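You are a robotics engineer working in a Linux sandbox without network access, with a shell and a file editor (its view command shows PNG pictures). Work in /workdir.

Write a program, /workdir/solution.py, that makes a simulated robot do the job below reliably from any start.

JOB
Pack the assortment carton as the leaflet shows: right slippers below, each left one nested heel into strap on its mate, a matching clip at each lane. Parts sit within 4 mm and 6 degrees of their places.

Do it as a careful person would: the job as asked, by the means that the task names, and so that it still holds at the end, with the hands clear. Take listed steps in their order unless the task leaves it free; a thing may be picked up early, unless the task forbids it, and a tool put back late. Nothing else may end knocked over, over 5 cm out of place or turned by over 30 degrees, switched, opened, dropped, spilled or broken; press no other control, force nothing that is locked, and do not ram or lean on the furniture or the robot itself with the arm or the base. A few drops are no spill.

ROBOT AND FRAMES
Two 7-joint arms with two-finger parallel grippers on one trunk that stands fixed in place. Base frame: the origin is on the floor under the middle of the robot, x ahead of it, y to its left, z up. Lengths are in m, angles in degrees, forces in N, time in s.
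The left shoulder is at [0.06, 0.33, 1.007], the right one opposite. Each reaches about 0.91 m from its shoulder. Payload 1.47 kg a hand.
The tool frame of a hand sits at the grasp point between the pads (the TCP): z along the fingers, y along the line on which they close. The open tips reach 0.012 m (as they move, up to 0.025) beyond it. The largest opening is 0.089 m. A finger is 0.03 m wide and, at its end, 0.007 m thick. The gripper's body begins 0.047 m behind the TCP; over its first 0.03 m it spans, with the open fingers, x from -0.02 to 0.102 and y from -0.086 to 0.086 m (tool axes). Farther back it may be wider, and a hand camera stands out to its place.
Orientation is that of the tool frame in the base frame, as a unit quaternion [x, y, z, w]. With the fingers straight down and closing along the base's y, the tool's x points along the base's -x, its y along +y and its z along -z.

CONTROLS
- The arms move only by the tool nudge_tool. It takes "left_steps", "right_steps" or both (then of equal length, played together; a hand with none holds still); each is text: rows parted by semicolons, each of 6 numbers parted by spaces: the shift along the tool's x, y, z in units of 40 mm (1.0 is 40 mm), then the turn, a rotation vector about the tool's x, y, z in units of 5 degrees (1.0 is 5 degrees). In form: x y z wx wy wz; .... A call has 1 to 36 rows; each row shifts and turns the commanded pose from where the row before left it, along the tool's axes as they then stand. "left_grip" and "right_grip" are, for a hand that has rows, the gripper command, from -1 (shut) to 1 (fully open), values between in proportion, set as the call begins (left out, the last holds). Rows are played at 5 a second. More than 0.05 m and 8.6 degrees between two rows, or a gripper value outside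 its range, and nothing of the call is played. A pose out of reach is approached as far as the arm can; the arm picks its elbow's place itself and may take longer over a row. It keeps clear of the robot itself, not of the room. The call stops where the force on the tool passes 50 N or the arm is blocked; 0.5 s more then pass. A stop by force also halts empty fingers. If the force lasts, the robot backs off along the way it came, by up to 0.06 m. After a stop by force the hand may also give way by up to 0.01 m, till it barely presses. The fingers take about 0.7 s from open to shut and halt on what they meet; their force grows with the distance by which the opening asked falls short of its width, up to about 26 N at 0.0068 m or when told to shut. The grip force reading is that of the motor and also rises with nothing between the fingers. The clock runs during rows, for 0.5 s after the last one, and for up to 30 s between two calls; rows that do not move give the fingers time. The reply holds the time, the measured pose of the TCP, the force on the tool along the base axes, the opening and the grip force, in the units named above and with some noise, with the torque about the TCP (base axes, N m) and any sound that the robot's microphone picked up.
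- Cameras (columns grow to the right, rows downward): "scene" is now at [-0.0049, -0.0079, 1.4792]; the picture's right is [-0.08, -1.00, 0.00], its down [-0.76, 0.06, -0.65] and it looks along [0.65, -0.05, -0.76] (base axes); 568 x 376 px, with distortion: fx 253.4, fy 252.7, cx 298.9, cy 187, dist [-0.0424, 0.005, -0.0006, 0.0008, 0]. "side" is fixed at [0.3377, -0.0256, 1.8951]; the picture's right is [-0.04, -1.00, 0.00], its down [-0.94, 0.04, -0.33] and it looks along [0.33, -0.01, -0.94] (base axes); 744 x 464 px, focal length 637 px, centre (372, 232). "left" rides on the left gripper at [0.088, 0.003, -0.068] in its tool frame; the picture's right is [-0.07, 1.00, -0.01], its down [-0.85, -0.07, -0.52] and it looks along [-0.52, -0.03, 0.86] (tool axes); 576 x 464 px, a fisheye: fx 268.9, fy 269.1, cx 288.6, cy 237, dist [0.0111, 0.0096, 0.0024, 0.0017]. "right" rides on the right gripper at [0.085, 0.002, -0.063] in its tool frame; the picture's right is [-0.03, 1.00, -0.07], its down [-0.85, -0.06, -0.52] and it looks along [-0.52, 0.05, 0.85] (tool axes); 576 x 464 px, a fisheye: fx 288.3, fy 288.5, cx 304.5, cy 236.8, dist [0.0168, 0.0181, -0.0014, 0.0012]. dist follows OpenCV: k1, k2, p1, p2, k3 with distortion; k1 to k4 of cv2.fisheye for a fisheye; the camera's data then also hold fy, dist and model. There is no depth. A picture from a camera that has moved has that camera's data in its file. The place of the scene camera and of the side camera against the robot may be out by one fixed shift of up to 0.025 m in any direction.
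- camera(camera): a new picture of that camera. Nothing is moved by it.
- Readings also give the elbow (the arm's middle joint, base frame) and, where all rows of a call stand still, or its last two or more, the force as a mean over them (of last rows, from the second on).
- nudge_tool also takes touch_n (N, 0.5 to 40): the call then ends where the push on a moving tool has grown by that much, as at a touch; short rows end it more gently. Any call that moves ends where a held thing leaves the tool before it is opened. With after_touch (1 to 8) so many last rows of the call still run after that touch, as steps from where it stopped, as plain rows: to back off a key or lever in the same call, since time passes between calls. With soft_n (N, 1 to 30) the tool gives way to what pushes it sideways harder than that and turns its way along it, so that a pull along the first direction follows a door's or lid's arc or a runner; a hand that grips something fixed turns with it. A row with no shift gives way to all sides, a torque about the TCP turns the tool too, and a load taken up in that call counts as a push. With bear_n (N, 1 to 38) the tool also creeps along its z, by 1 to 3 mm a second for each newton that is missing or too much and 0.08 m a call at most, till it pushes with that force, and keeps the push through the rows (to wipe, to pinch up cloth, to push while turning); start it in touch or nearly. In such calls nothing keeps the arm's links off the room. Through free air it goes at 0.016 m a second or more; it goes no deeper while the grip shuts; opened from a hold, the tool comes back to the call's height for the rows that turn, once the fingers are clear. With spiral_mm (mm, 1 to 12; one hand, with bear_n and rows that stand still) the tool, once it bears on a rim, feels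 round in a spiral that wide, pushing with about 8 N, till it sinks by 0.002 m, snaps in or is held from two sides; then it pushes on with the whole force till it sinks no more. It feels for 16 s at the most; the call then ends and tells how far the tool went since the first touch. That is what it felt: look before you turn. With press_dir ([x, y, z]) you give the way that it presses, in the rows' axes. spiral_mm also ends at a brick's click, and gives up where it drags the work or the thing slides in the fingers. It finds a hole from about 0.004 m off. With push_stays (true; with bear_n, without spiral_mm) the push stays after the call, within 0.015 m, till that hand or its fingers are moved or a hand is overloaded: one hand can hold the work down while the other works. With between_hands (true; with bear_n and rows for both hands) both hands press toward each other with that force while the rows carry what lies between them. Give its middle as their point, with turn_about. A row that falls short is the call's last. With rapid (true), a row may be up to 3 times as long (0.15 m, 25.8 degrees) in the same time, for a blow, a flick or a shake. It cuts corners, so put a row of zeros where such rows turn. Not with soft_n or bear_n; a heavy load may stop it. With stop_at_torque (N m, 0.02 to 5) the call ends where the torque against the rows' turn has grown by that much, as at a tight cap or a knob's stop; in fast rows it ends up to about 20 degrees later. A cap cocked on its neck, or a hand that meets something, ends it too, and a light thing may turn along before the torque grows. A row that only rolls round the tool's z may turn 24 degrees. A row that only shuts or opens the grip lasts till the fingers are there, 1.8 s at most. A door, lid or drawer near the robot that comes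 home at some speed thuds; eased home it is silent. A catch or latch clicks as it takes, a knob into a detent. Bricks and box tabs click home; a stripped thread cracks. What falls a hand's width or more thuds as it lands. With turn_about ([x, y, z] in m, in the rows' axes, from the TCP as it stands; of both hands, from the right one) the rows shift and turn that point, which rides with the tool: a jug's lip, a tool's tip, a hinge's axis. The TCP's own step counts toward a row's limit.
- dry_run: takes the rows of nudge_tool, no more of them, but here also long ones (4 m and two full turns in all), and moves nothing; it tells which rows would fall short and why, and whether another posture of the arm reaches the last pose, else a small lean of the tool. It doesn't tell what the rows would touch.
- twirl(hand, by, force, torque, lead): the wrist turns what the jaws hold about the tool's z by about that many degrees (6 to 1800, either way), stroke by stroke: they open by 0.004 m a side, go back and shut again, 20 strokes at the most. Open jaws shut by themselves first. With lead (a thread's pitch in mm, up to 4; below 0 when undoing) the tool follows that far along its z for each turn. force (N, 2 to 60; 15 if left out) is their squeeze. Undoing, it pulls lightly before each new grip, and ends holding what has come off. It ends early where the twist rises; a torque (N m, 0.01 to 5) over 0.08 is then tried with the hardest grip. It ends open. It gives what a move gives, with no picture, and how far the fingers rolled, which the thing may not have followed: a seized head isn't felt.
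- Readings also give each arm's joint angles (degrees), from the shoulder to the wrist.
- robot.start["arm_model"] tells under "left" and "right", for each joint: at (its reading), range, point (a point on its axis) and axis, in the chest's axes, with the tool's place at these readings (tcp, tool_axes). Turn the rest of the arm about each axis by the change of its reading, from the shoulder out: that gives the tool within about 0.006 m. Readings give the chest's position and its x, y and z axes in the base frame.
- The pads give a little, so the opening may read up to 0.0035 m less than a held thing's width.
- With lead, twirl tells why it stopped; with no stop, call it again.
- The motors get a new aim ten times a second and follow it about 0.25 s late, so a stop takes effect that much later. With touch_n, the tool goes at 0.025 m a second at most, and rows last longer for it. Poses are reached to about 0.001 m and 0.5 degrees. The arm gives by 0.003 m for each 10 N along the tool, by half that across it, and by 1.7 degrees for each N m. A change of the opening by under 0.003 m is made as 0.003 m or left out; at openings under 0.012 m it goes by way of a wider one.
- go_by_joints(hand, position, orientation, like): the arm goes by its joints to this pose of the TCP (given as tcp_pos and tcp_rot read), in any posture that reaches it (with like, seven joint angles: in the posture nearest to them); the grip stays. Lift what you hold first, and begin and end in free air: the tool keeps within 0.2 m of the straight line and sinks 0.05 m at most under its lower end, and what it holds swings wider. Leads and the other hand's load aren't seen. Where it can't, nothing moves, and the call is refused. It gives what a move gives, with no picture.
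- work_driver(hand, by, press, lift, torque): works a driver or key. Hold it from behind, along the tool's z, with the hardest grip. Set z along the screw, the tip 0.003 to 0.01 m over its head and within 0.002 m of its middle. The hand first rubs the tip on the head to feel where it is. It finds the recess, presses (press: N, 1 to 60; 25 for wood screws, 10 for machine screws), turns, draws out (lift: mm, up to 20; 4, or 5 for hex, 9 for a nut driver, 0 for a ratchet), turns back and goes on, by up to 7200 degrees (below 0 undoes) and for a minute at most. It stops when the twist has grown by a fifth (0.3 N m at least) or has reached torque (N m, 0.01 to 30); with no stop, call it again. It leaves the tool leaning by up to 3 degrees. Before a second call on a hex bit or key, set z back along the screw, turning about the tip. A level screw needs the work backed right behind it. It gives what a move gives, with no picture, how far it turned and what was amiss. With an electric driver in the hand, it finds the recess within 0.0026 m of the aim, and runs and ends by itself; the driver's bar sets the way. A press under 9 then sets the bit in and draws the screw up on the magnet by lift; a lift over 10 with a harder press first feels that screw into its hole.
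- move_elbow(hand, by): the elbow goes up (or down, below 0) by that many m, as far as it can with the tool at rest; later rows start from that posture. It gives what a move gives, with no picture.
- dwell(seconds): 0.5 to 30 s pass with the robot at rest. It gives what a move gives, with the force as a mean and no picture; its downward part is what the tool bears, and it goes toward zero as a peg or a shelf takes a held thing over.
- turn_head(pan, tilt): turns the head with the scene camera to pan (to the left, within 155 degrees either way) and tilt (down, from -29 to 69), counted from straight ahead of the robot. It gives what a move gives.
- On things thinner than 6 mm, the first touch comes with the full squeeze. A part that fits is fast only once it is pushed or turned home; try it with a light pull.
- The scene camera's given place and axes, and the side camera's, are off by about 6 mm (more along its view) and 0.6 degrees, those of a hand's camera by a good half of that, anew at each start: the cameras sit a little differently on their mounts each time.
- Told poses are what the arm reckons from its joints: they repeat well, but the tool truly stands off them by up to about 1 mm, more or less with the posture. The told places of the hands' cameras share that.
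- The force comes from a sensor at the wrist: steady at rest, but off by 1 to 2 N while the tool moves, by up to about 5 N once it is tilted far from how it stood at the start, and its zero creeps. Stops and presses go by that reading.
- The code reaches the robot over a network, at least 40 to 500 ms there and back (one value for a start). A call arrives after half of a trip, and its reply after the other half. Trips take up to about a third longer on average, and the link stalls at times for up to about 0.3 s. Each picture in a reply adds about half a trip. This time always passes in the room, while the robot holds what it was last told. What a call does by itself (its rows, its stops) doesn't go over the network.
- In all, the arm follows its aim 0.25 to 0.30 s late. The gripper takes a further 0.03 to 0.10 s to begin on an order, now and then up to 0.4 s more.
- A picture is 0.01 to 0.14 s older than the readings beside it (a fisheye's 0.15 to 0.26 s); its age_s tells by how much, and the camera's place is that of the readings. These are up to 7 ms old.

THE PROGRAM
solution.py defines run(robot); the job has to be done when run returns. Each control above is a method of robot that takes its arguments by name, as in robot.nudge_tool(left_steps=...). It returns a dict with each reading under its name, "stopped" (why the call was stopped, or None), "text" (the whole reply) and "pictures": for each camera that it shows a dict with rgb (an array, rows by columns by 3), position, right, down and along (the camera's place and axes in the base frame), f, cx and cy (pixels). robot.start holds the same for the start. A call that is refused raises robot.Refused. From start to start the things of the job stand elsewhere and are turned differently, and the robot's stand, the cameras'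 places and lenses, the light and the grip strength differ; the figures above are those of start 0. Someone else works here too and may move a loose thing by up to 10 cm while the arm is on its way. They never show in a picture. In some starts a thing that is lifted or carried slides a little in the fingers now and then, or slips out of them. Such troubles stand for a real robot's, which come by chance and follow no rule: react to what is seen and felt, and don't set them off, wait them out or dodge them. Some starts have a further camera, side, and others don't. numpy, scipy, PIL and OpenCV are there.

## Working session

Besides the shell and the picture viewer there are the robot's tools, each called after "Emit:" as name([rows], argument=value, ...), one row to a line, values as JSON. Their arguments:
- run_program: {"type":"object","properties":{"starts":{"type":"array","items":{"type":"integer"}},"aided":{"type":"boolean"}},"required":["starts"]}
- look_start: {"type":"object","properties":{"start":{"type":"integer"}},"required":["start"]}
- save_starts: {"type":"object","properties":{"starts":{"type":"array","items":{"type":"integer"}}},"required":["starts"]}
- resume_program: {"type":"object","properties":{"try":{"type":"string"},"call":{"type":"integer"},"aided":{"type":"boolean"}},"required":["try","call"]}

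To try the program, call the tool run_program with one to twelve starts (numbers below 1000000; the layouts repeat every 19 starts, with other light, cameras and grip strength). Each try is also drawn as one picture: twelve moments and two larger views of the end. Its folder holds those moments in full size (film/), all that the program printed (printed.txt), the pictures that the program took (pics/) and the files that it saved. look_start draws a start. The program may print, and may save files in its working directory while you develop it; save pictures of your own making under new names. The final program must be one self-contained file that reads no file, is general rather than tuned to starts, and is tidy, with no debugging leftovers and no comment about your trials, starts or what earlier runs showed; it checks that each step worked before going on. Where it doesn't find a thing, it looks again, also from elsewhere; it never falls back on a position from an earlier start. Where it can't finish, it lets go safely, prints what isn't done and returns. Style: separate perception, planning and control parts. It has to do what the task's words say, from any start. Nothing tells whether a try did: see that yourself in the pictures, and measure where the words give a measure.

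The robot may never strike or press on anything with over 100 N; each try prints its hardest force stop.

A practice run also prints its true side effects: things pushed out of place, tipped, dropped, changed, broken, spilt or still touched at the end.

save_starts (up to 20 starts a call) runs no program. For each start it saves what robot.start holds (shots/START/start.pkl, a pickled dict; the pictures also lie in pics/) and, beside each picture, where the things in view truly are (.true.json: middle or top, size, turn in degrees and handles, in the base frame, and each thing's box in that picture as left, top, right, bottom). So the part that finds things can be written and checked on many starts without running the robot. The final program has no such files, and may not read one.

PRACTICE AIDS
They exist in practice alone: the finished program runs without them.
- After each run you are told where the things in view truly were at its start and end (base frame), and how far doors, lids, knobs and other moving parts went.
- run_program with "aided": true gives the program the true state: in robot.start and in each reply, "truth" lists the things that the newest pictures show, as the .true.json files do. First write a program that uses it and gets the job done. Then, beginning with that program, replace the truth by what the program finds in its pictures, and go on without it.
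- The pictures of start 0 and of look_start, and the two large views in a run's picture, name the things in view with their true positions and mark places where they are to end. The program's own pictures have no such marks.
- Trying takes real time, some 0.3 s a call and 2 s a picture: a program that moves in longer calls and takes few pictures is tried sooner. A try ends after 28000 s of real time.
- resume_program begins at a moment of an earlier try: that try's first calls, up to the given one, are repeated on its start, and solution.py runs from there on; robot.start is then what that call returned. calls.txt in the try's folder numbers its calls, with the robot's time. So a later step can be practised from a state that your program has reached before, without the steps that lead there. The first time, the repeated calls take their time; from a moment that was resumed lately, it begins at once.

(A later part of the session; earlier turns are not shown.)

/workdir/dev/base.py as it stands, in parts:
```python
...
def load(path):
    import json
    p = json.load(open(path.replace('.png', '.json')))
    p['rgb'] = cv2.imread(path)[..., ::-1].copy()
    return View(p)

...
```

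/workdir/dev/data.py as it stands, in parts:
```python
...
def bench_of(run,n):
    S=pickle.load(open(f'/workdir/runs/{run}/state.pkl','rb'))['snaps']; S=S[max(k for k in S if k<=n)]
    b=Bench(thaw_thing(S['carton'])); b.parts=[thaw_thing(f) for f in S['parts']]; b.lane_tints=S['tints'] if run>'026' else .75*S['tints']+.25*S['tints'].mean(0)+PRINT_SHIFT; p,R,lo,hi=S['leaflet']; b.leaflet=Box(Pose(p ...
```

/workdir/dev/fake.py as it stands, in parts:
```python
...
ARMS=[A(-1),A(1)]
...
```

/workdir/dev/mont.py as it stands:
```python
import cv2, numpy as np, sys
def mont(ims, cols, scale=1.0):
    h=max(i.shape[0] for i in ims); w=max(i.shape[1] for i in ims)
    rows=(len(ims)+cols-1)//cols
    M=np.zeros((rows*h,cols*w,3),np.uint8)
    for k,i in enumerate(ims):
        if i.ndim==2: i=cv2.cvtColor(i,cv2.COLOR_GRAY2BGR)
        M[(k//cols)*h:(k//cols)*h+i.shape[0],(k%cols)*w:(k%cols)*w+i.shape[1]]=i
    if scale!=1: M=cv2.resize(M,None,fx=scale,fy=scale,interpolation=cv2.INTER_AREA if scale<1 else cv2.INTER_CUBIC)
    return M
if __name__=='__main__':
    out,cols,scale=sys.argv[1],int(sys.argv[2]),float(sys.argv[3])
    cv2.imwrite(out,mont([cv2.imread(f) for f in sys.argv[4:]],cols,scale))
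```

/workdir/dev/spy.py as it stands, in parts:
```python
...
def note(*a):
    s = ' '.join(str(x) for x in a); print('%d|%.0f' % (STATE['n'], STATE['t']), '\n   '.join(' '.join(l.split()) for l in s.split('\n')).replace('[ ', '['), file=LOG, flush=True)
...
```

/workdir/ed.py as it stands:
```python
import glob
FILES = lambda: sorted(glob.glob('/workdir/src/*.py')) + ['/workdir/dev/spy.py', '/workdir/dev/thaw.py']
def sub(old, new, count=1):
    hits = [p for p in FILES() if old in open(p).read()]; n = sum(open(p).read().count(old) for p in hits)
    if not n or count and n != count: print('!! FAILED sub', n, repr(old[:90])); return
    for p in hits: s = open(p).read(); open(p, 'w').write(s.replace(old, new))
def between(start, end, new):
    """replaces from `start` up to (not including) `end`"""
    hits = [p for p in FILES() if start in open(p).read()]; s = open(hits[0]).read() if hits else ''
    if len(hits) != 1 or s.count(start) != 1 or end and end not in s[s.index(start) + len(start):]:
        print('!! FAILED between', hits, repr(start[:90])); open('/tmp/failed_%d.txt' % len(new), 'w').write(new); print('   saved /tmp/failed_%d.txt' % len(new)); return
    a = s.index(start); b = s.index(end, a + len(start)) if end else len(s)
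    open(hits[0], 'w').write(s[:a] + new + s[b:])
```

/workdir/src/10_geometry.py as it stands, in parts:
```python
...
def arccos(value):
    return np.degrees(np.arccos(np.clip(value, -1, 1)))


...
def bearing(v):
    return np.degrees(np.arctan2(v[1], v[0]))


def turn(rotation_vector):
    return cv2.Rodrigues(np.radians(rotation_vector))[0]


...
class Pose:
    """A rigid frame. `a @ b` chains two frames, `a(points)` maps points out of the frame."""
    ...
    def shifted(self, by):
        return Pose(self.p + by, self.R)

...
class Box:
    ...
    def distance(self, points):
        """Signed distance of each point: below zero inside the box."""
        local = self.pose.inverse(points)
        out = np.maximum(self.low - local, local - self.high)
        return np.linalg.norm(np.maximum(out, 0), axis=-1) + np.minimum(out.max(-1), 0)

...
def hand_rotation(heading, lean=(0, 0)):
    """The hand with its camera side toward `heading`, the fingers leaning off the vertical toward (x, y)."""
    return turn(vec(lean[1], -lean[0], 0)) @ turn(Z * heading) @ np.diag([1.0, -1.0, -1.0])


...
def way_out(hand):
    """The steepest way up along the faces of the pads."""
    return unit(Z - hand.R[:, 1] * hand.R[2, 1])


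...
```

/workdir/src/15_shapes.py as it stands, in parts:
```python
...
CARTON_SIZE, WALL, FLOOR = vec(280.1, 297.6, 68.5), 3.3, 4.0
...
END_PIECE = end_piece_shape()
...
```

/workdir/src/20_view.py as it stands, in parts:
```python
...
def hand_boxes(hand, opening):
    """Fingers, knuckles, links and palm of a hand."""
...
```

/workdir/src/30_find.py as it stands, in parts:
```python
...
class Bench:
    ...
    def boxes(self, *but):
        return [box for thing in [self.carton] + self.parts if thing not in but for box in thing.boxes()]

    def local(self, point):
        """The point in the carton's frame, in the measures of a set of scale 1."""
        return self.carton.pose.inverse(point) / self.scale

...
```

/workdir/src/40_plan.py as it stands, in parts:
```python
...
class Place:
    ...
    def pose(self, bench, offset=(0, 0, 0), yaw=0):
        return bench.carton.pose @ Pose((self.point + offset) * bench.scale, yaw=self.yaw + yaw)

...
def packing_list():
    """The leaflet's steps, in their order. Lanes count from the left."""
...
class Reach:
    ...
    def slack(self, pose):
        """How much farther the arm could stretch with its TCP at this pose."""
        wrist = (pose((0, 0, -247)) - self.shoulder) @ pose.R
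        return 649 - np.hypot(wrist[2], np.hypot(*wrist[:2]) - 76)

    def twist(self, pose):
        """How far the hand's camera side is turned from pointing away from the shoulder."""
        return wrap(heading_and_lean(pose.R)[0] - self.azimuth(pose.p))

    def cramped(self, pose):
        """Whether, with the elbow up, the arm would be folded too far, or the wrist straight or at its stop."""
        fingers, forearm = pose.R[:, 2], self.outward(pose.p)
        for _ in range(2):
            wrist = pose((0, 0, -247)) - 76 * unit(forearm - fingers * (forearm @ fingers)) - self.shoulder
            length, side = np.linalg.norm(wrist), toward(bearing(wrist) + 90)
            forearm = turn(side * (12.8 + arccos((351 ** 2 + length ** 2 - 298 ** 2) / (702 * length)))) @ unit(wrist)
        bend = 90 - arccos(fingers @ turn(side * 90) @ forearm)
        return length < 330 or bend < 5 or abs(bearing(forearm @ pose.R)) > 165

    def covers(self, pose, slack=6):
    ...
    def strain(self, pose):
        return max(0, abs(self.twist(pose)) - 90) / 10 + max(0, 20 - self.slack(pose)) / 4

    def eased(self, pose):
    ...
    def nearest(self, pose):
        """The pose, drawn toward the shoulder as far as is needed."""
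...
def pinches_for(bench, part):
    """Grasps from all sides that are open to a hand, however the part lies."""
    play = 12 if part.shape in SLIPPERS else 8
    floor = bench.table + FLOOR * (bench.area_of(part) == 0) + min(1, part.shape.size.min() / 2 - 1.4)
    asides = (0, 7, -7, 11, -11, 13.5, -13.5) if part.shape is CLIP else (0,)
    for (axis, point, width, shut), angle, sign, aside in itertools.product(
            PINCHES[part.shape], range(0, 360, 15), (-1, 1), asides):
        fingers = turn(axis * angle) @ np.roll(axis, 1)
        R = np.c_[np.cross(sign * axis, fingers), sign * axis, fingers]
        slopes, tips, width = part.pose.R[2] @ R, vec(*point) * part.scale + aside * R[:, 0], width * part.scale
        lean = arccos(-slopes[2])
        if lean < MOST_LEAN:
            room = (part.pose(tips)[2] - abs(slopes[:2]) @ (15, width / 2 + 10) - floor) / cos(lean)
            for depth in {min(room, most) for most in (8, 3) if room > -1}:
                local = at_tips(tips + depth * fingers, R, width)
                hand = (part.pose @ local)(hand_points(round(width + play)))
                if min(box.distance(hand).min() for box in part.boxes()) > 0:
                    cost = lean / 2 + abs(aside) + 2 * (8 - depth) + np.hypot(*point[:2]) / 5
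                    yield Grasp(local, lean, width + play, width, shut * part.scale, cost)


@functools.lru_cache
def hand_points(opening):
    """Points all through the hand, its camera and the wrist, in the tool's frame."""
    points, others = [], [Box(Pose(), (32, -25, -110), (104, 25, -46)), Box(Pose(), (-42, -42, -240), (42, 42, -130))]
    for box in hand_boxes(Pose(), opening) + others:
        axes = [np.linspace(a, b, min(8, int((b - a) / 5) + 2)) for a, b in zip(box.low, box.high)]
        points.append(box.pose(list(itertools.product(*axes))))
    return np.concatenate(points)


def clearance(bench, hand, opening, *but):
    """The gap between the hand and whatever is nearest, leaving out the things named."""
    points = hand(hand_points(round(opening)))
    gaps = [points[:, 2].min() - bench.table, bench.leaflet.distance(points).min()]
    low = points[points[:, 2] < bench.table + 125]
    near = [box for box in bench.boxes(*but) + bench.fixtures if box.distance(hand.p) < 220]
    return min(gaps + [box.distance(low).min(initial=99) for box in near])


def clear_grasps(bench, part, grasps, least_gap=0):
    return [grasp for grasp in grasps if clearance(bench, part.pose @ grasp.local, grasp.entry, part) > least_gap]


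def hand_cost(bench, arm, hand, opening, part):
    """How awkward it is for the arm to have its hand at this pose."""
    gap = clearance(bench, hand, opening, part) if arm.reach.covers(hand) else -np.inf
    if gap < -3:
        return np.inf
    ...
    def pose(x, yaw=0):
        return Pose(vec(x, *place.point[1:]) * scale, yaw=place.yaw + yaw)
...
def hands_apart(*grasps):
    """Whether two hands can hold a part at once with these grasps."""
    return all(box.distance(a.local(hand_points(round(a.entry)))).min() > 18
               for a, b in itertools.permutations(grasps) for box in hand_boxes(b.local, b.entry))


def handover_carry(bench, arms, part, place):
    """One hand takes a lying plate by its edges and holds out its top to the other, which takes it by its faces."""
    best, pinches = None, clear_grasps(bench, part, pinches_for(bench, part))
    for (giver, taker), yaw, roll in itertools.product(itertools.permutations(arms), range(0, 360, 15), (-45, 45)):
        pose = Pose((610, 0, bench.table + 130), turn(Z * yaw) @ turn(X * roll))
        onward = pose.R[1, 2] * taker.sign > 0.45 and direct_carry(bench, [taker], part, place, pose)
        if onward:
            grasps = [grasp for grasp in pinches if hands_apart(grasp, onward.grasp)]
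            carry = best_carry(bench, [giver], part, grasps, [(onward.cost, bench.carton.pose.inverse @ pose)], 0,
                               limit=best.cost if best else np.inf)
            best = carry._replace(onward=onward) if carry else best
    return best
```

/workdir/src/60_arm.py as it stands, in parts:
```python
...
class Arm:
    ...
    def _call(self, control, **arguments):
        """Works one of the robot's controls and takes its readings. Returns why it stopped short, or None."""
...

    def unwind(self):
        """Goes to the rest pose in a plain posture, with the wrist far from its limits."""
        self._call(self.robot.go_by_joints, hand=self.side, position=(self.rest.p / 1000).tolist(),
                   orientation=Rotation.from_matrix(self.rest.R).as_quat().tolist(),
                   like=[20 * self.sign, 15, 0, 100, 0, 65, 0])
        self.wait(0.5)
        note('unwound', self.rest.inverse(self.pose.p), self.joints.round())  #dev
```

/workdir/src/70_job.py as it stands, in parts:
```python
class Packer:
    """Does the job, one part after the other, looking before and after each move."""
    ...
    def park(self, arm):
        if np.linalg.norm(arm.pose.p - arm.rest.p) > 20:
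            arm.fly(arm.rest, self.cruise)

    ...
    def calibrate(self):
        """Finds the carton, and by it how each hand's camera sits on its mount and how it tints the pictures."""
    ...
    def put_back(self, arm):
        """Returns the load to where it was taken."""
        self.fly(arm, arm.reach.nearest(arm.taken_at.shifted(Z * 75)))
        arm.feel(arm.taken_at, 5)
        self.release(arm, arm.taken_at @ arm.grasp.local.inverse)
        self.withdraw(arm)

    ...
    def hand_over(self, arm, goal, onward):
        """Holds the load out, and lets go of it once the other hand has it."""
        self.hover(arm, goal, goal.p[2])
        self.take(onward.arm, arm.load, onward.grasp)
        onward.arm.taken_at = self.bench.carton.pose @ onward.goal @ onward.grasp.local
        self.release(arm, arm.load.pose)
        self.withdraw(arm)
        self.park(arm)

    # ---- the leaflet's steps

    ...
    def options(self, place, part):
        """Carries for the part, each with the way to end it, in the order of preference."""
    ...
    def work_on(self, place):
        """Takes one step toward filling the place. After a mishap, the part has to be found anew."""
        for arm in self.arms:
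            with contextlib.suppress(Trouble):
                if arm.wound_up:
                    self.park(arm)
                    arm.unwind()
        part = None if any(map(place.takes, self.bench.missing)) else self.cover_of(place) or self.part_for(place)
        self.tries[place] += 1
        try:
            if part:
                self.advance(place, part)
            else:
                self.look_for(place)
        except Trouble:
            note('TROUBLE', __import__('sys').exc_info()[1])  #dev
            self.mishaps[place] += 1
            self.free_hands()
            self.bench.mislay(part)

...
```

```bash
cd /workdir; cat /tmp/a.txt /tmp/b.txt | paste - -
```

```text
0|0 cands piece	   0.56 [-9. -165. 23.] t154 T[0. 0.2 -1.6] y0.1 t26
   0.36 [-15. -191. -17.] t2X T[5.6 25. 43.1] y0.1 t26	   0.25 [-10. -165. 28.] t0 T[-0.7 0.4 -3.9] y-179.8 t26
030 116 71 piece t26 0.56/1 18s	0|0 cands piece
   0.69 [58. 3. 12.] t90 T[-1.1 -0.3 0.3] y-0.1 t90	   0.34 [112. -6. 22.] t115X T[-29.8 10. 46.7] y-0.2 t90
   0.33 [-145. 1. -51.] t31X T[-4.8 138.4 155.7] y23.5 t90	030 117 71 piece t90 0.69/1 17s
0|0 cands piece	   0.72 [-30. -206. 9.] t96 T[0.4 -1.1 1. ] y0.1 t90
   0.62 [-30. -205. 8.] t90 T[0.9 -0.2 -0.2] y0.1 t90	   0.51 [44. -197. 12.] t95 T[73.9 -3. 1. ] y0.1 t90
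030 117 98 piece t90 0.72/1 0.51/73 19s	0|0 cands divider
   0.59 [14. 43. 67.] t15 T[0.7 -0.6 -2.4] y0.1 t15	   0.59 [14. 44. 67.] t15 T[-0.6 0.6 -2.3] y0.1 t15
   0.49 [54. 47. 78.] t15 T[-40.6 -0.6 -2.3] y0.1 t15	030 117 208 divider t15 0.59/2 12s
0|0 cands divider	   0.88 [46. 216. 19.] t89 T[0.7 1.9 -0.3] y0.6 t90
   0.68 [2. 206. 19.] t88 T[44.7 2.2 -0.3] y0.6 t90	   0.48 [56. 160. 23.] t84X T[2.8 4.8 -56.5] y0.6 t90
030 117 251 divider t90 0.88/2 10s	0|0 cands divider
   0.68 [-51. 90. 44.] t89 T[0.4 -0.6 0.4] y0.1 t91	   0.68 [-51. 90. 44.] t90 T[-0.4 0.6 0.4] y0.2 t91
   0.53 [102. 257. 25.] t86 T[-181.4 18.4 129.6] y-10.1 t91	030 117 299 divider t91 0.68/0 12s
0|0 cands piece	   0.76 [-27. -187. 21.] t0 T[0.2 1.5 1.9] y0.3 t0
   0.63 [-27. -190. 21.] t7 T[-0.6 -4. 2.3] y-179.7 t0	   0.57 [150. -3. 23.] t0 T[181.2 -173.3 0.3] y89.8 t0
030 118 71 piece t0 0.76/2 17s	0|0 cands piece
   0.72 [15. -41. 43.] t90 T[0. 1.1 -1.6] y0.4 t90	   0.62 [68. -83. 59.] t90 T[-68.8 1.2 -1.6] y0.4 t90
   0.37 [44. -3. 54.] t114 T[-1.2 10.6 44.4] y0.4 t90	030 118 93 piece t90 0.72/1 0.62/68 15s
0|0 cands piece	   0.72 [-67. -60. 51.] t100 T[1.5 1.7 -1.1] y0.3 t80
   0.55 [-119. -108. 71.] t100 T[73.7 1.9 -1.1] y0.3 t80	   0.24 [-98. -10. -2.] t87 T[-47.1 52.8 34.7] y-47.3 t80
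030 118 162 piece t80 0.72/2 0.55/73 14s	0|0 cands piece
   0.75 [-65. -60. 52.] t80 T[1.2 -1.2 0.9] y0.9 t80	   0.73 [-65. -60. 51.] t100 T[0.8 1.8 -1.1] y0.9 t80
   0.57 [-118. -107. 71.] t100 T[73.3 1.9 -1.1] y0.9 t80	030 118 192 piece t80 0.75/1 0.57/73 13s
0|0 cands divider	   0.71 [-146. 11. 33.] t0 T[209.6 -175.5 0. ] y-76.3 t1
   0.62 [38. 220. 39.] t9 T[-4.1 5.1 -4.9] y-0.1 t1	   0.54 [-7. 209. 39.] t9 T[40.9 5.1 -5. ] y-0.1 t1
030 118 270 divider t0 0.62/8 11s	0|0 cands divider
   0.58 [4. 97. 77.] t7 T[1.2 0.3 -1.1] y0.8 t7	   0.55 [-146. -135. 34.] t0 T[61.4 -143.1 -0.8] y-89.3 t0
   0.45 [61. 102. 85.] t7 T[-55.8 0.3 -1.2] y0.8 t7	030 118 310 divider t7 0.58/1 0.45/55 11s
0|0 cands divider	   0.75 [5. 303. 20.] t85 T[-0.9 -0.9 -0.9] y0.4 t95
   0.49 [-54. 291. 22.] t84 T[58.8 -2.7 -1.2] y0.3 t95	   0.37 [-38. 201. -2.] t16 T[63.7 78. 46.9] y-2.4 t95
030 118 352 divider t95 0.75/1 0.49/58 0.37/111 11s	0|0 cands divider
   0.87 [144. 12. 34.] t0 T[-85.6 146.4 -0.5] y89.3 t0	   0.61 [-11. 203. 32.] t3 T[-8.2 4.5 1.9] y-0.4 t6
   0.57 [-38. 203. 32.] t3 T[18.5 4.4 2. ] y-0.4 t6	030 119 157 divider t6 0.61/9 12s
0|0 cands divider	   0.64 [0. 73. 33.] t0 T[-1.2 0.5 -0.3] y0.0 t0
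   0.46 [31. 69. 33.] t9X T[-31.7 4.8 1. ] y0.1 t0	   0.41 [-8. 89. 32.] t30 T[7.5 -12.7 8.7] y0.0 t0
030 119 201 divider t0 0.64/1 13s	0|0 cands piece
   0.69 [-55. -69. 52.] t93 T[-0.1 -0.2 0.6] y-0.5 t87	   0.54 [1. -26. 32.] t93 T[-74.4 -0.4 0.6] y-0.5 t87
   0.53 [-111. -113. 73.] t93 T[74.6 -0.3 0.6] y-0.6 t87	030 120 107 piece t87 0.69/0 0.54/74 0.53/74 17s
0|0 cands piece	   0.36 [81. 395. 118.] t145 T[242. -295.4 -158.6] y49.3 t0
   0.21 [-306. 648. 23.] t0 T[91. -36.3 -739.9] y-156.4 t0	   0.19 [-386. 411. 23.] t0 T[-140. -652. 4.1] y-153.3 t0
030 120 149 piece t0 17s	0|0 cands divider
   0.79 [2. -1. 33.] t0 T[0.9 -0.1 -0.7] y0.6 t0	   0.63 [22. -1. 32.] t0X T[-21.2 -0. 0.7] y0.6 t0
   0.60 [-46. -0. 32.] t0X T[48.7 -0. 0.7] y0.6 t0	030 121 154 divider t0 0.79/1 13s
0|0 cands divider	   0.65 [-1. 73. 33.] t0 T[0.5 -1. -0.7] y0.5 t0
   0.50 [76. 224. 21.] t88 T[59.6 -7.8 163.1] y7.5 t0	   0.49 [-26. 68. 32.] t10X T[-24.9 -5.6 1.4] y0.6 t0
030 121 178 divider t0 0.65/1 0.50/173 0.43/176 14s	0|0 cands divider
   0.55 [7. -5. 77.] t1 T[-1.1 -0.3 0.4] y-0.2 t1	   0.43 [58. -3. 78.] t1 T[-50.8 0.3 0.4] y-0.2 t1
   0.41 [19. -17. 23.] t27X T[-9.9 -13.5 55.7] y-0.3 t1	030 122 137 divider t1 0.55/1 0.43/50 13s
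0|0 cands divider	   0.88 [-146. 15. 34.] t0 T[-90.6 -151.1 -0.9] y89.7 t0
   0.67 [25. 231. 33.] t0 T[0.1 0.2 0.2] y-0.1 t1	   0.46 [-16. 218. 33.] t14 T[43.7 6.9 2.1] y-0.1 t1
030 122 180 divider t1 0.67/0 13s	0|0 cands piece
   0.70 [-29. -188. 14.] t90 T[0.3 0.1 -0.4] y0.1 t90	   0.50 [44. -182. 17.] t91 T[-72.1 -0.2 -0.4] y0.1 t90
   0.32 [-145. 7. 10.] t68 T[191.3 45.5 -103.6] y94.5 t90	030 123 71 piece t90 0.70/0 0.50/72 14s
0|0 cands piece	   0.62 [-96. 34. 61.] t86 T[-0.1 0.3 0.3] y-0.0 t94
   0.40 [-104. 78. 62.] t91 T[0.5 -1.5 -44.2] y0.2 t94	   0.37 [-41. 91. 38.] t92 T[68.3 -1.9 -44. ] y0.1 t94
030 123 133 piece t94 0.62/0 0.37/81 15s	0|0 cands divider
   0.71 [80. 195. 33.] t6 T[-0.3 0.2 -0.2] y0.2 t6	   0.58 [39. 189. 34.] t11 T[40.7 2.8 0.1] y0.2 t6
   0.31 [79. 192. 58.] t0 T[1.7 2.4 -24.3] y0.2 t6	030 123 207 divider t6 0.71/0 10s
0|0 cands piece	   0.72 [29. -13. 11.] t90 T[0. 1.4 -0.3] y-0.3 t90
   0.55 [69. -70. 12.] t90X T[-69.5 1. -0.4] y-0.3 t90	   0.37 [71. 8. 22.] t113X T[-7.2 10.1 45.8] y-0.4 t90
027 112 71 piece t90 0.72/1 17s	0|0 cands piece
   0.69 [26. -13. 12.] t90 T[-0.5 -1.1 -0.6] y-0.2 t90	   0.67 [27. -13. 11.] t92 T[-0.6 1.3 0.8] y-0.2 t90
   0.43 [68. 9. 19.] t108 T[-6. 8.6 47. ] y-0.2 t90	027 112 228 piece t90 0.69/1 17s
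0|0 cands piece	   0.80 [-23. 60. 47.] t86 T[-0.1 0.4 -0.1] y-0.1 t94
   0.61 [-89. 78. 65.] t86 T[69.9 0.2 -0.2] y-0.0 t94	   0.38 [-12. 106. 57.] t112 T[3.9 10.8 46.3] y-0.0 t94
027 112 285 piece t94 0.80/0 0.61/69 18s	0|0 cands piece
   0.68 [20. -2. 27.] t0 T[0.3 -0.4 0.7] y-0.1 t0	   0.46 [-23. 41. 62.] t92 T[0.3 0.7 0.4] y0.3 t90
   0.45 [24. -2. 27.] t10 T[-0.3 4.1 1.1] y179.9 t0	027 112 343 piece t91 0.68/0 0.46/0 16s
0|0 cands piece	   0.78 [-5. -16. 60.] t87 T[0. 1.1 0.4] y179.5 t87
   0.69 [20. -1. 27.] t0 T[-0.3 -0.2 0.9] y-0.2 t0	   0.58 [20. -1. 27.] t0 T[-0.1 0.2 1.1] y179.8 t0
027 112 364 piece t87 0.78/1 14s	0|0 cands piece
   0.62 [20. -3. 73.] t4 T[1.7 -1.8 0.2] y0.3 t180	   0.52 [20. 0. 28.] t0 T[0.6 -0.3 -0.3] y-0.2 t0
   0.46 [6. -8. 90.] t86 T[-0.6 -15.8 -17.2] y-179.7 t180	027 112 408 piece t180 0.62/2 0.45/32 17s
0|0 cands piece	   0.62 [55. 3. 11.] t91 T[0.5 1.2 -0.1] y0.1 t90
   0.51 [85. -64. 11.] t91X T[-73.3 1.2 -0.1] y0.1 t90	   0.39 [111. -7. 19.] t110X T[-32.1 9.3 46.8] y0.1 t90
027 113 71 piece t90 0.62/1 15s	0|0 cands right-white
   0.84 [263. -315. 23.] t1 T[0.1 -1.2 0.1] y0.3 t0	   0.52 [268. -317. 4.] t139 T[-7.6 0.5 -18.5] y-177.0 t0
   0.50 [262. -315. -3.] t179 T[-0.6 -0.9 -26.7] y180.0 t0	027 113 359 right-white t0 0.84/1 13s
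0|0 cands right-white	   0.81 [288. -319. 23.] t2 T[-0.3 -0.8 0. ] y0.7 t0
   0.49 [287. -319. -4.] t180 T[-0.3 -0.4 -27.2] y-179.5 t0	   0.38 [287. -322. -4.] t177 T[1. -2.1 -27.6] y-2.5 t0
027 113 381 right-white t0 0.81/0 12s	0|0 cands right-white
   0.78 [258. -327. 23.] t1 T[-0.2 -0.8 0.1] y-0.1 t0	   0.49 [256. -326. -3.] t171 T[1.4 -1. -26. ] y179.8 t0
   0.14 [284. -323. 23.] t0 T[-20.3 -18.4 0.4] y-16.7 t0	027 113 400 right-white t0 0.78/0 12s
0|0 cands right-white	   0.81 [285. -342. 23.] t2 T[-0.1 -0.5 0.1] y0.0 t0
   0.49 [283. -341. -3.] t174 T[1.1 -0.5 -26.7] y-179.7 t0	   0.13 [256. -322. 23.] t0 T[33.3 10.1 0.4] y9.9 t0
027 113 425 right-white t0 0.81/0 12s	0|0 cands right-white
   0.85 [254. -346. 23.] t2 T[0.6 -0.7 0.4] y0.3 t0	   0.57 [254. -345. -3.] t178 T[-0.7 -0.3 -26.3] y-179.8 t0
   0.13 [282. -346. 23.] t0 T[-20.9 -18.7 0.4] y-8.8 t0	027 113 444 right-white t0 0.85/0 12s
0|0 cands right-white	   0.84 [281. -361. 23.] t1 T[-0.2 -0.5 0.3] y0.2 t0
   0.49 [287. -364. 7.] t131 T[-7.5 1.9 -15.9] y-173.5 t0	   0.49 [284. -365. -5.] t160 T[-5. -0.2 -28.7] y179.9 t0
027 113 466 right-white t0 0.84/0 13s	0|0 cands right-white
   0.83 [250. -368. 23.] t1 T[0.7 -1.1 0.1] y0.5 t0	   0.51 [250. -369. -5.] t174 T[-2.3 -0.6 -28. ] y-179.8 t0
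   0.40 [245. -367. 22.] t2 T[-4.6 -2.1 1.4] y-179.8 t0	027 113 485 right-white t0 0.83/1 14s
0|0 cands right-white	   0.80 [276. -381. 23.] t2 T[0.3 -0.5 -0.1] y0.2 t0
   0.49 [275. -381. -3.] t179 T[-0.5 -0.1 -26.6] y-179.9 t0	   0.37 [273. -378. 34.] t11 T[-4.1 -0.9 -10.7] y179.7 t0
027 113 508 right-white t0 0.80/0 16s	0|0 cands right-white
   0.80 [236. -381. 23.] t2 T[-0.3 -0.6 0.6] y0.6 t0	   0.49 [235. -381. -4.] t177 T[0.3 -0.3 -27. ] y-179.8 t0
   0.39 [230. -380. 22.] t9 T[-5.5 -2.2 0.5] y-179.9 t0	027 113 527 right-white t0 0.80/0 16s
0|0 cands right-white	   0.86 [210. -382. 23.] t1 T[0.9 -1.1 0.2] y0.1 t0
   0.52 [212. -382. -4.] t172 T[-3.1 -0.4 -27.2] y179.8 t0	   0.40 [204. -387. 22.] t14 T[-8.1 -1.1 -1. ] y-179.8 t0
027 113 559 right-white t0 0.86/1 15s	0|0 cands right-white
   0.83 [-63. -42. 84.] t0 T[0.5 -1.7 0.4] y-0.0 t0	   0.50 [-63. -43. 57.] t179 T[-0.5 -1. -26.6] y179.4 t0
   0.42 [-68. -45. 83.] t5 T[-5.2 -0.8 0.1] y179.7 t0	027 113 584 right-white t0 0.83/1 17s
0|0 cands left-pink	   0.72 [-93. -275. 23.] t0X T[-0.1 -1.1 0.2] y0.4 t0
   0.47 [-97. -275. -4.] t168X T[-2.1 -0.7 -27.7] y-178.8 t0	   0.47 [-91. -274. -1.] t161X T[6.2 -1.8 -22.9] y-176.0 t0
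027 113 654 left-pink t0 15s	0|0 cands left-white
   0.76 [8. -47. 83.] t0 T[1. -1.9 0.1] y0.3 t0	   0.50 [9. -47. 59.] t178 T[-0.9 -0.9 -24.9] y-179.5 t0
   0.38 [12. 13. 61.] t56X T[-4.5 57.8 -29.7] y-162.9 t0	027 113 901 left-white t0 0.76/2 15s
0|0 cands clip-pink	   0.74 [-136. -171. 11.] t1 T[0.9 0.2 1.8] y-0.6 t0
   0.69 [-136. -171. 11.] t179 T[-0.9 0.2 -1.7] y-0.3 t0	   0.69 [-136. -171. 11.] t179 T[0.9 -0.2 -1.6] y-0.2 t0
027 113 969 clip-pink t0 0.74/2 5s	0|0 cands clip-blue
   0.42 [-134. -36. 65.] t0 T[-342.1 70.2 -800.2] y17.5 t90	   0.39 [-16. -42. 4.] t76X T[606.2 254.6 -513. ] y42.4 t90
   0.38 [-16. -42. 4.] t105X T[-604.6 252.6 516. ] y43.6 t90	027 113 1057 clip-blue t90 0.42/873 5s
0|0 cands piece	   0.67 [-7. -211. 9.] t101 T[1.4 0.7 2.7] y-0.1 t90
   0.53 [63. -205. 2.] t96 T[-69.1 5.1 2. ] y-0.4 t90	   0.38 [-8. -164. 12.] t113 T[-2. 15.9 46.7] y-0.1 t90
027 114 106 piece t90 0.67/3 0.53/69 16s	0|0 cands divider
   0.55 [0. 101. 53.] t88 T[-1.5 -0.9 -1.2] y0.3 t90	   0.30 [-10. 160. 55.] t87X T[-18.6 0.8 -58.3] y0.1 t90
   0.30 [18. 156. 54.] t87X T[9.9 0.9 -58.3] y0.1 t90	027 114 217 divider t90 0.55/2 10s
0|0 cands divider	   0.75 [-25. -165. 28.] t0 T[-26.4 -86.9 5.5] y0.6 t0
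   0.51 [0. 77. 52.] t89 T[-2. 0.1 0.1] y0.0 t90	   0.39 [19. 139. 36.] t7X T[-16.7 -63.9 8.1] y-7.3 t90
027 114 391 divider t90 0.51/2 0.37/159 14s	0|0 cands divider
   0.60 [26. 260. 34.] t0 T[0.1 0.6 1. ] y0.4 t0	   0.47 [20. 235. 53.] t66 T[-0.8 -26.1 15. ] y0.4 t0
   0.36 [12. 109. 28.] t0 T[3.5 29.5 23.5] y0.4 t90	027 114 446 divider t0 0.60/1 0.36/37 10s
0|0 cands divider	   0.53 [173. 194. 77.] t26 T[10.2 84.9 23.5] y0.0 t17
   0.51 [-29. 216. 73.] t20X T[-16.9 31.8 29.7] y0.1 t92	   0.51 [-69. 194. 88.] t90 T[5. -1.2 0.2] y-0.8 t92
027 114 479 divider t6 0.51/5 9s	0|0 cands piece
   0.59 [54. 3. 11.] t93 T[-0.2 0.6 1.4] y-0.1 t90	   0.46 [85. -63. 11.] t92X T[-72.4 0.7 1.4] y-0.1 t90
   0.40 [109. -4. 19.] t108X T[-29.7 8.5 47.2] y-0.1 t90	027 115 71 piece t90 0.59/1 13s
0|0 cands piece	   0.90 [-24. -257. 22.] t0 T[0.1 -1.3 1.3] y0.5 t0
   0.90 [-24. -257. 22.] t180 T[0.2 1.3 -1.2] y0.5 t0	   0.84 [-24. -257. 22.] t0 T[-0.1 1.3 1.4] y-179.5 t0
027 115 142 piece t0 0.90/1 13s	0|0 cands divider
   0.57 [39. 220. 32.] t3 T[-4.6 4.9 2.1] y0.3 t6	   0.50 [45. 198. 41.] t48 T[-1.4 16.8 6.8] y-1.0 t6
   0.50 [45. 198. 42.] t48 T[1.4 -16.8 6.8] y-1.0 t6	027 115 205 divider t90 0.57/37 10s
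0|0 cands divider	   0.80 [45. 218. 33.] t0 T[0.2 3.5 0.1] y0.3 t6
   0.55 [45. 215. 33.] t6 T[-0.5 -0.6 0.1] y0.2 t6	   0.47 [33. 182. 34.] t78 T[-9.7 12. -4. ] y0.3 t90
027 115 243 divider t6 0.80/3 13s	0|0 cands divider
   0.86 [46. 215. 33.] t6 T[0.6 0.6 0.5] y0.3 t6	   0.53 [46. 216. 32.] t4 T[-0.4 -1.2 1.6] y0.3 t6
   0.45 [39. 182. 32.] t79 T[-4.6 10.3 -3.3] y0.3 t90	027 115 264 divider t6 0.86/0 11s
0|0 cands divider	   0.70 [44. 189. 21.] t90X T[0.1 0.2 0.8] y0.1 t90
   0.69 [44. 189. 21.] t90X T[-0.1 -0.2 0.8] y0.1 t90	   0.64 [46. 248. 34.] t4 T[-0. 0.9 0.7] y0.3 t4
027 115 322 divider t4 0.64/1 10s	0|0 cands divider
   0.67 [46. 187. 12.] t66 T[0.9 2.1 0.5] y0.6 t65	   0.67 [46. 187. 12.] t66 T[-0.9 -2.2 0.5] y0.6 t65
   0.58 [45. 241. 20.] t81 T[0.4 14.3 52.1] y0.7 t65	027 115 361 divider t65 0.67/2 0.58/54 9s
```

```bash
cd /workdir && grep -n "hand_points" src/*.py dev/*.py | cut -c1-140; (cd dev && python fake.py 0 1 2 3 4 5 6 7 8 > /tmp/f0a.txt & cd dev && python fake.py 9 10 11 12 13 14 15 16 17 18 > /tmp/f0b.txt; wait); python - <<'E'
import sys; sys.path.insert(0,'/workdir'); from ed import *
between("@functools.lru_cache\ndef hand_points","def clear_grasps",'''@functools.lru_cache
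def hand_balls(opening):
    """The middles and radii of balls that fill the hand, its camera and the wrist, in the tool's frame."""
    balls, others = [], [Box(Pose(), (32, -25, -110), (104, 25, -46)), Box(Pose(), (-42, -42, -240), (42, 42, -130))]
    for box in hand_boxes(Pose(), opening) + others:
        axes = [np.linspace(a, b, min(8, int((b - a) / 5) + 2)) for a, b in zip(box.low, box.high)]
        middles = box.pose(list(itertools.product(*axes)))
        balls.append((middles, -box.distance(middles)))
    return [np.concatenate(part) for part in zip(*balls)]


def hand_gap(hand, opening, boxes, ceiling=np.inf):
    """The gap between the hand and the nearest of the boxes, all of which are well below the ceiling."""
    middles, radii = hand_balls(round(opening))
    middles = hand(middles)
    low = middles[:, 2] < ceiling
    return min([(box.distance(middles[low]) - radii[low]).min(initial=99) for box in boxes], default=99)


def clearance(bench, hand, opening, *but):
    """The gap between the hand and whatever is nearest, leaving out the things named."""
    near = [box for box in bench.boxes(*but) + bench.fixtures if box.distance(hand.p) < 220]
    table = Box(Pose(), (0, -2000, 0), (2000, 2000, bench.table))
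    return min(hand_gap(hand, opening, [table, bench.leaflet]), hand_gap(hand, opening, near, bench.table + 125))


''')
sub("""                hand = (part.pose @ local)(hand_points(round(width + play)))
                if min(box.distance(hand).min() for box in part.boxes()) > 0:
""","""                if hand_gap(part.pose @ local, width + play, part.boxes()) > 0:
""")
sub("""    return all(box.distance(a.local(hand_points(round(a.entry)))).min() > 18
               for a, b in itertools.permutations(grasps) for box in hand_boxes(b.local, b.entry))
""","""    return all(hand_gap(a.local, a.entry, hand_boxes(b.local, b.entry)) > 18 for a, b in itertools.permutations(grasps))
""")
sub('''    def cramped(self, pose):
        """Whether, with the elbow up, the arm would be folded too far, or the wrist straight or at its stop."""
''','''    def posture(self, pose):
        """With the elbow up: how far the wrist would be from the shoulder, and how far it would be bent and rolled."""
''')
sub('''        bend = 90 - arccos(fingers @ turn(side * 90) @ forearm)
        return length < 330 or bend < 5 or abs(bearing(forearm @ pose.R)) > 165
''','''        return length, 90 - arccos(fingers @ turn(side * 90) @ forearm), abs(bearing(forearm @ pose.R))

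    def cramped(self, pose):
        """Whether the arm would be folded too far, or the wrist straight or at its stop."""
        length, bend, roll = self.posture(pose)
        return length < 330 or bend < 5 or roll > 165
''')
sub('''        return max(0, abs(self.twist(pose)) - 90) / 10 + max(0, 20 - self.slack(pose)) / 4
''','''        return (max(0, abs(self.twist(pose)) - 90) / 10 + max(0, 20 - self.slack(pose)) / 4
                + max(0, 25 - self.posture(pose)[1]))
''')
E
grep -n "def between" -A8 ed.py; grep -n "def clear_grasps" src/*.py; cat > dev/t12.py <<'E'
from data import *
from fake import ARMS
import data
b=bench_of('030_start120',115); place=packing_list()[1]; part=[p for p in b.parts if p.shape is END_PIECE and p.pose.tilt>45][0]
c=handover_carry(b,ARMS,part,place); h=b.carton.pose@c.goal@c.onward.grasp.local
print(c.arm.side,c.cost,c.goal.yaw,c.onward.cost,c.onward.arm.reach.posture(h),c.onward.arm.reach.posture(h.shifted(way_out(h)*110)),c.onward.arm.reach.twist(h),h.p)
E
cd dev; python t12.py
```

```text
src/40_plan.py:182:                hand = (part.pose @ local)(hand_points(round(width + play)))
src/40_plan.py:189:def hand_points(opening):
src/40_plan.py:200:    points = hand(hand_points(round(opening)))
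src/40_plan.py:399:    return all(box.distance(a.local(hand_points(round(a.entry)))).min() > 18
7:def between(start, end, new):
8-    """replaces from `start` up to (not including) `end`"""
9-    hits = [p for p in FILES() if start in open(p).read()]; s = open(hits[0]).read() if hits else ''
10-    if len(hits) != 1 or s.count(start) != 1 or end and end not in s[s.index(start) + len(start):]:
11-        print('!! FAILED between', hits, repr(start[:90])); open('/tmp/failed_%d.txt' % len(new), 'w').write(new); print('   saved /tmp/failed_%d.txt' % len(new)); return
12-    a = s.index(start); b = s.index(end, a + len(start)) if end else len(s)
13-    open(hits[0], 'w').write(s[:a] + new + s[b:])
src/40_plan.py:218:def clear_grasps(bench, part, grasps, least_gap=0):
right 66.8826368029755 54.32436379186014 40.225040233424 (np.float64(475.54102872450886), np.float64(7.29484299793134), np.float64(164.67913975534287)) (np.float64(397.5200447459177), np.float64(10.989515662948762), np.float64(157.21365141397175)) -106.9988323135535 [589.9  23.1 894.3]
```

```bash
cd /workdir && python - <<'E'
import sys; sys.path.insert(0,'/workdir'); from ed import *
sub("""    for (giver, taker), yaw, roll in itertools.product(itertools.permutations(arms), range(0, 360, 15), (-45, 45)):
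        pose = Pose((610, 0, bench.table + 130), turn(Z * yaw) @ turn(X * roll))
""","""    for (giver, taker), out, yaw, roll in itertools.product(itertools.permutations(arms), (0, 50), range(0, 360, 15),
                                                            (-45, 45)):
        pose = Pose((620 + out, out * giver.sign, bench.table + 130), turn(Z * yaw) @ turn(X * roll))
""")
sub('''    def unwind(self):
        """Goes to the rest pose in a plain posture, with the wrist far from its limits."""
        self._call(self.robot.go_by_joints, hand=self.side, position=(self.rest.p / 1000).tolist(),
                   orientation=Rotation.from_matrix(self.rest.R).as_quat().tolist(),
''','''    def unwind(self, pose):
        """Goes to the pose in a plain posture, with the wrist far from its limits."""
        self._call(self.robot.go_by_joints, hand=self.side, position=(pose.p / 1000).tolist(),
                   orientation=Rotation.from_matrix(pose.R).as_quat().tolist(),
''')
sub("note('unwound', self.rest.inverse","note('unwound', pose.inverse")
sub('''                    self.park(arm)
                    arm.unwind()
''','''                    self.park(arm)
                    arm.unwind(arm.rest)
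''')
sub('''            arm.unwind()
        self.calibrate()''','''            arm.unwind(arm.rest)
        self.calibrate()''')
sub('''        """Returns the load to where it was taken."""
''','''        """Returns the load to where it was taken."""
        if arm.wound_up and arm.load.lowest > self.bench.table + CARTON_SIZE[2]:
            arm.unwind(arm.reach.nearest(Pose(arm.pose.p + Z * 130, hand_rotation(0))))
''')
E
cat >> dev/t12.py <<'E'
b=bench_of('030_start116',114); place=packing_list()[1]; part=[p for p in b.parts if p.shape is END_PIECE and p.pose.tilt>15][0]
P=Packer.__new__(Packer); P.bench,P.arms,P.places=b,ARMS,packing_list()
t0=time.time()
for c,put in P.options(place,part):
    print(put and put.__name__, c and (c.arm.side,round(c.cost),c.grasp.lean,(b.carton.pose@c.goal).p-part.pose.p,b.local((part.pose@c.grasp.local).p)),'%.0fs'%(time.time()-t0))
E
cd dev; time python t12.py; (python fake.py 0 1 2 3 4 5 6 7 8 > /tmp/f1a.txt & python fake.py 9 10 11 12 13 14 15 16 17 18 > /tmp/f1b.txt; wait); cat /tmp/f0a.txt /tmp/f0b.txt > /tmp/f0; cat /tmp/f1a.txt /tmp/f1b.txt > /tmp/f1; diff /tmp/f0 /tmp/f1 | grep '^[<>]' | cut -c1-250
```

```text
right 63.32825740812817 54.32436379186014 36.670660838576666 (np.float64(530.9743003877721), np.float64(10.739499324141406), np.float64(150.20335786762405)) (np.float64(458.7749901884707), np.float64(12.218470764623106), np.float64(150.47460781267463)) -105.90160162718075 [649.9 -26.9 894.3]
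put_end_piece None 0s
put_end_piece None 2s
lay_aside None 3s
None ('right', 98, 0, array([-45. , -77.9,   0. ]), array([ -12.1, -164.4,   64.7])) 36s
lay_aside None 37s
< 1|0.983|rake l20 c152 at [ -0. -49.  15.] by [-35.   0.] yaw -45>-19 2s|T30/60|T0/18
< 2|1.028|piece l0 c145|rake l45 c143 at [  0. -18.  15.] by [-78. -45.] yaw -33>-33 2s|T40/48|T25/29
< 3|0.983|S45/86
< 4|0.986|T25/60|T45/72
< 5|1.003|piece l0 c87|T40/74
< 6|1.007|T30/50|rake l35 c164 at [  0. -18.  15.] by [-35.   0.] yaw -162>173 2s|T30/38|T20/23|T5/18
< 7|1.024|T35/69|T45/64
< 8|1.024|T40/72|T35/42
< 9|0.983|T30/72|T25/39
< 10|0.993|T45/78|T35/50|T10/19
< 11|0.972|T35/62|rake l45 c159 at [ -0. -18.  15.] by [-78. -45.] yaw -35>-9 2s|T25/43|T10/17
> 1|0.983|rake l20 c152 at [ -0. -49.  15.] by [-35.   0.] yaw -45>-19 2s|T25/63|T0/18
> 2|1.028|piece l0 c172|rake l35 c155 at [  0. -51.  15.] by [-90.   0.] yaw -33>-7 2s|S20/37|T25/29
> 3|0.983|S45/93
> 4|0.986|T25/60|T45/94
> 5|1.003|piece l0 c87|T40/84
> 6|1.007|T30/53|rake l35 c165 at [  0. -18.  15.] by [-35.   0.] yaw -162>173 2s|T30/38|T20/23|T5/18
> 7|1.024|T35/81|T45/75
> 8|1.024|T40/83|T35/43
> 9|0.983|T30/72|T25/45
> 10|0.993|T45/102|T30/50|T10/19
> 11|0.972|T35/62|rake l45 c168 at [ -0. -49.  15.] by [-78. -45.] yaw -35>-9 2s|T25/43|T10/17
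< 13|1.041|T35/45|rake l35 c126 at [  0. -52.  16.] by [-78. -45.] yaw -32>-32 2s|T30/38|T10/23|T5/18
> 13|1.041|T35/48|rake l35 c135 at [  0. -52.  16.] by [-78. -45.] yaw -32>-32 2s|T30/40|T20/23|T5/19
< 15|1.045|piece l0 c65|T25/34|S45/80
< 16|1.031|T40/68|T40/55
< 17|0.990|S45/104|T0/14|S45/77|T15/18
< 18|1.003|rake l35 c140 at [ -0. -50.  15.] by [-90.   0.] yaw -46>-46 1s|T45/60|S45/80
> 15|1.045|piece l0 c65|T25/34|S45/90
> 16|1.031|T40/83|T40/57
> 17|0.990|S45/130|T0/14|S45/91|T15/21
> 18|1.003|rake l35 c150 at [  0. -50.  15.] by [-90.   0.] yaw -46>-21 2s|T25/37|S45/98
real	1m1.512s
user	1m1.577s
sys	0m0.044s
```

```bash
cd /workdir && python - <<'E'
import sys; sys.path.insert(0,'/workdir'); from ed import *
sub('''        return (max(0, abs(self.twist(pose)) - 90) / 10 + max(0, 20 - self.slack(pose)) / 4
                + max(0, 25 - self.posture(pose)[1]))
''','''        _, bend, roll = self.posture(pose)
        return (max(0, abs(self.twist(pose)) - 90) / 10 + max(0, 20 - self.slack(pose)) / 4
                + max(0, 25 - bend) * (roll > 120))
''')
E
cd dev; (python fake.py 0 1 2 3 4 5 6 7 8 > /tmp/f1a.txt & python fake.py 9 10 11 12 13 14 15 16 17 18 > /tmp/f1b.txt; wait); cat /tmp/f1a.txt /tmp/f1b.txt > /tmp/f1; diff /tmp/f0 /tmp/f1 | grep '^[<>]' | cut -c1-250; cd ..; for d in runs/02[2-7]* runs/030*; do grep -h -m2 "carry right put_end_piece" $d/log.txt | awk -v d=${d#runs/} '{printf "%s:%s ", d, $11}'; done; echo; sed -i 's/^RNG = None; CHANCE = .*/RNG = None; CHANCE = {END_PIECE: 0, DIVIDER: 0, RIGHT_SLIPPER: .4, LEFT_SLIPPER: .4, CLIP: .4}/' dev/sab.py; ./build dev dev/sab.py
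```

```text
< 2|1.028|piece l0 c145|rake l45 c143 at [  0. -18.  15.] by [-78. -45.] yaw -33>-33 2s|T40/48|T25/29
> 2|1.028|piece l0 c172|rake l45 c143 at [  0. -18.  15.] by [-78. -45.] yaw -33>-33 2s|T40/48|T25/29
022_start100:[-10. 022_start100:[-55. 022_start101:[35. 022_start101:[-55. 022_start102:[36. 022_start102:[-56. 022_start103:[36. 022_start103:[21. 022_start104:[20. 022_start104:[-54. 022_start105:[20. 022_start105:[-55. 022_start106:[34. 022_start106:[-54. 022_start107:[-39. 022_start107:[-54. 022_start108:[36. 022_start108:[-57. 022_start109:[5. 022_start109:[-56. 022_start110:[21. 022_start110:[-58. 022_start111:[36. 022_start111:[-57. 024_start103:116 024_start103:16 024_start104:27 024_start104:15 024_start107:34 024_start107:15 024_start111:25 024_start111:15 026_start112:27 026_start113:25 026_start114:27 026_start115:25 027_start112:27 027_start112:22 027_start113:25 027_start113:20 027_start114:27 027_start114:15 027_start115:25 027_start115:15 030_start116:50 030_start116:19 030_start117:24 030_start117:19 030_start118:30 030_start118:30 030_start119:35 030_start119:15 030_start120:24 030_start120:15 030_start121:26 030_start121:15 030_start122:73 030_start122:17 030_start123:27 030_start123:22 
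2296 solution.py
```

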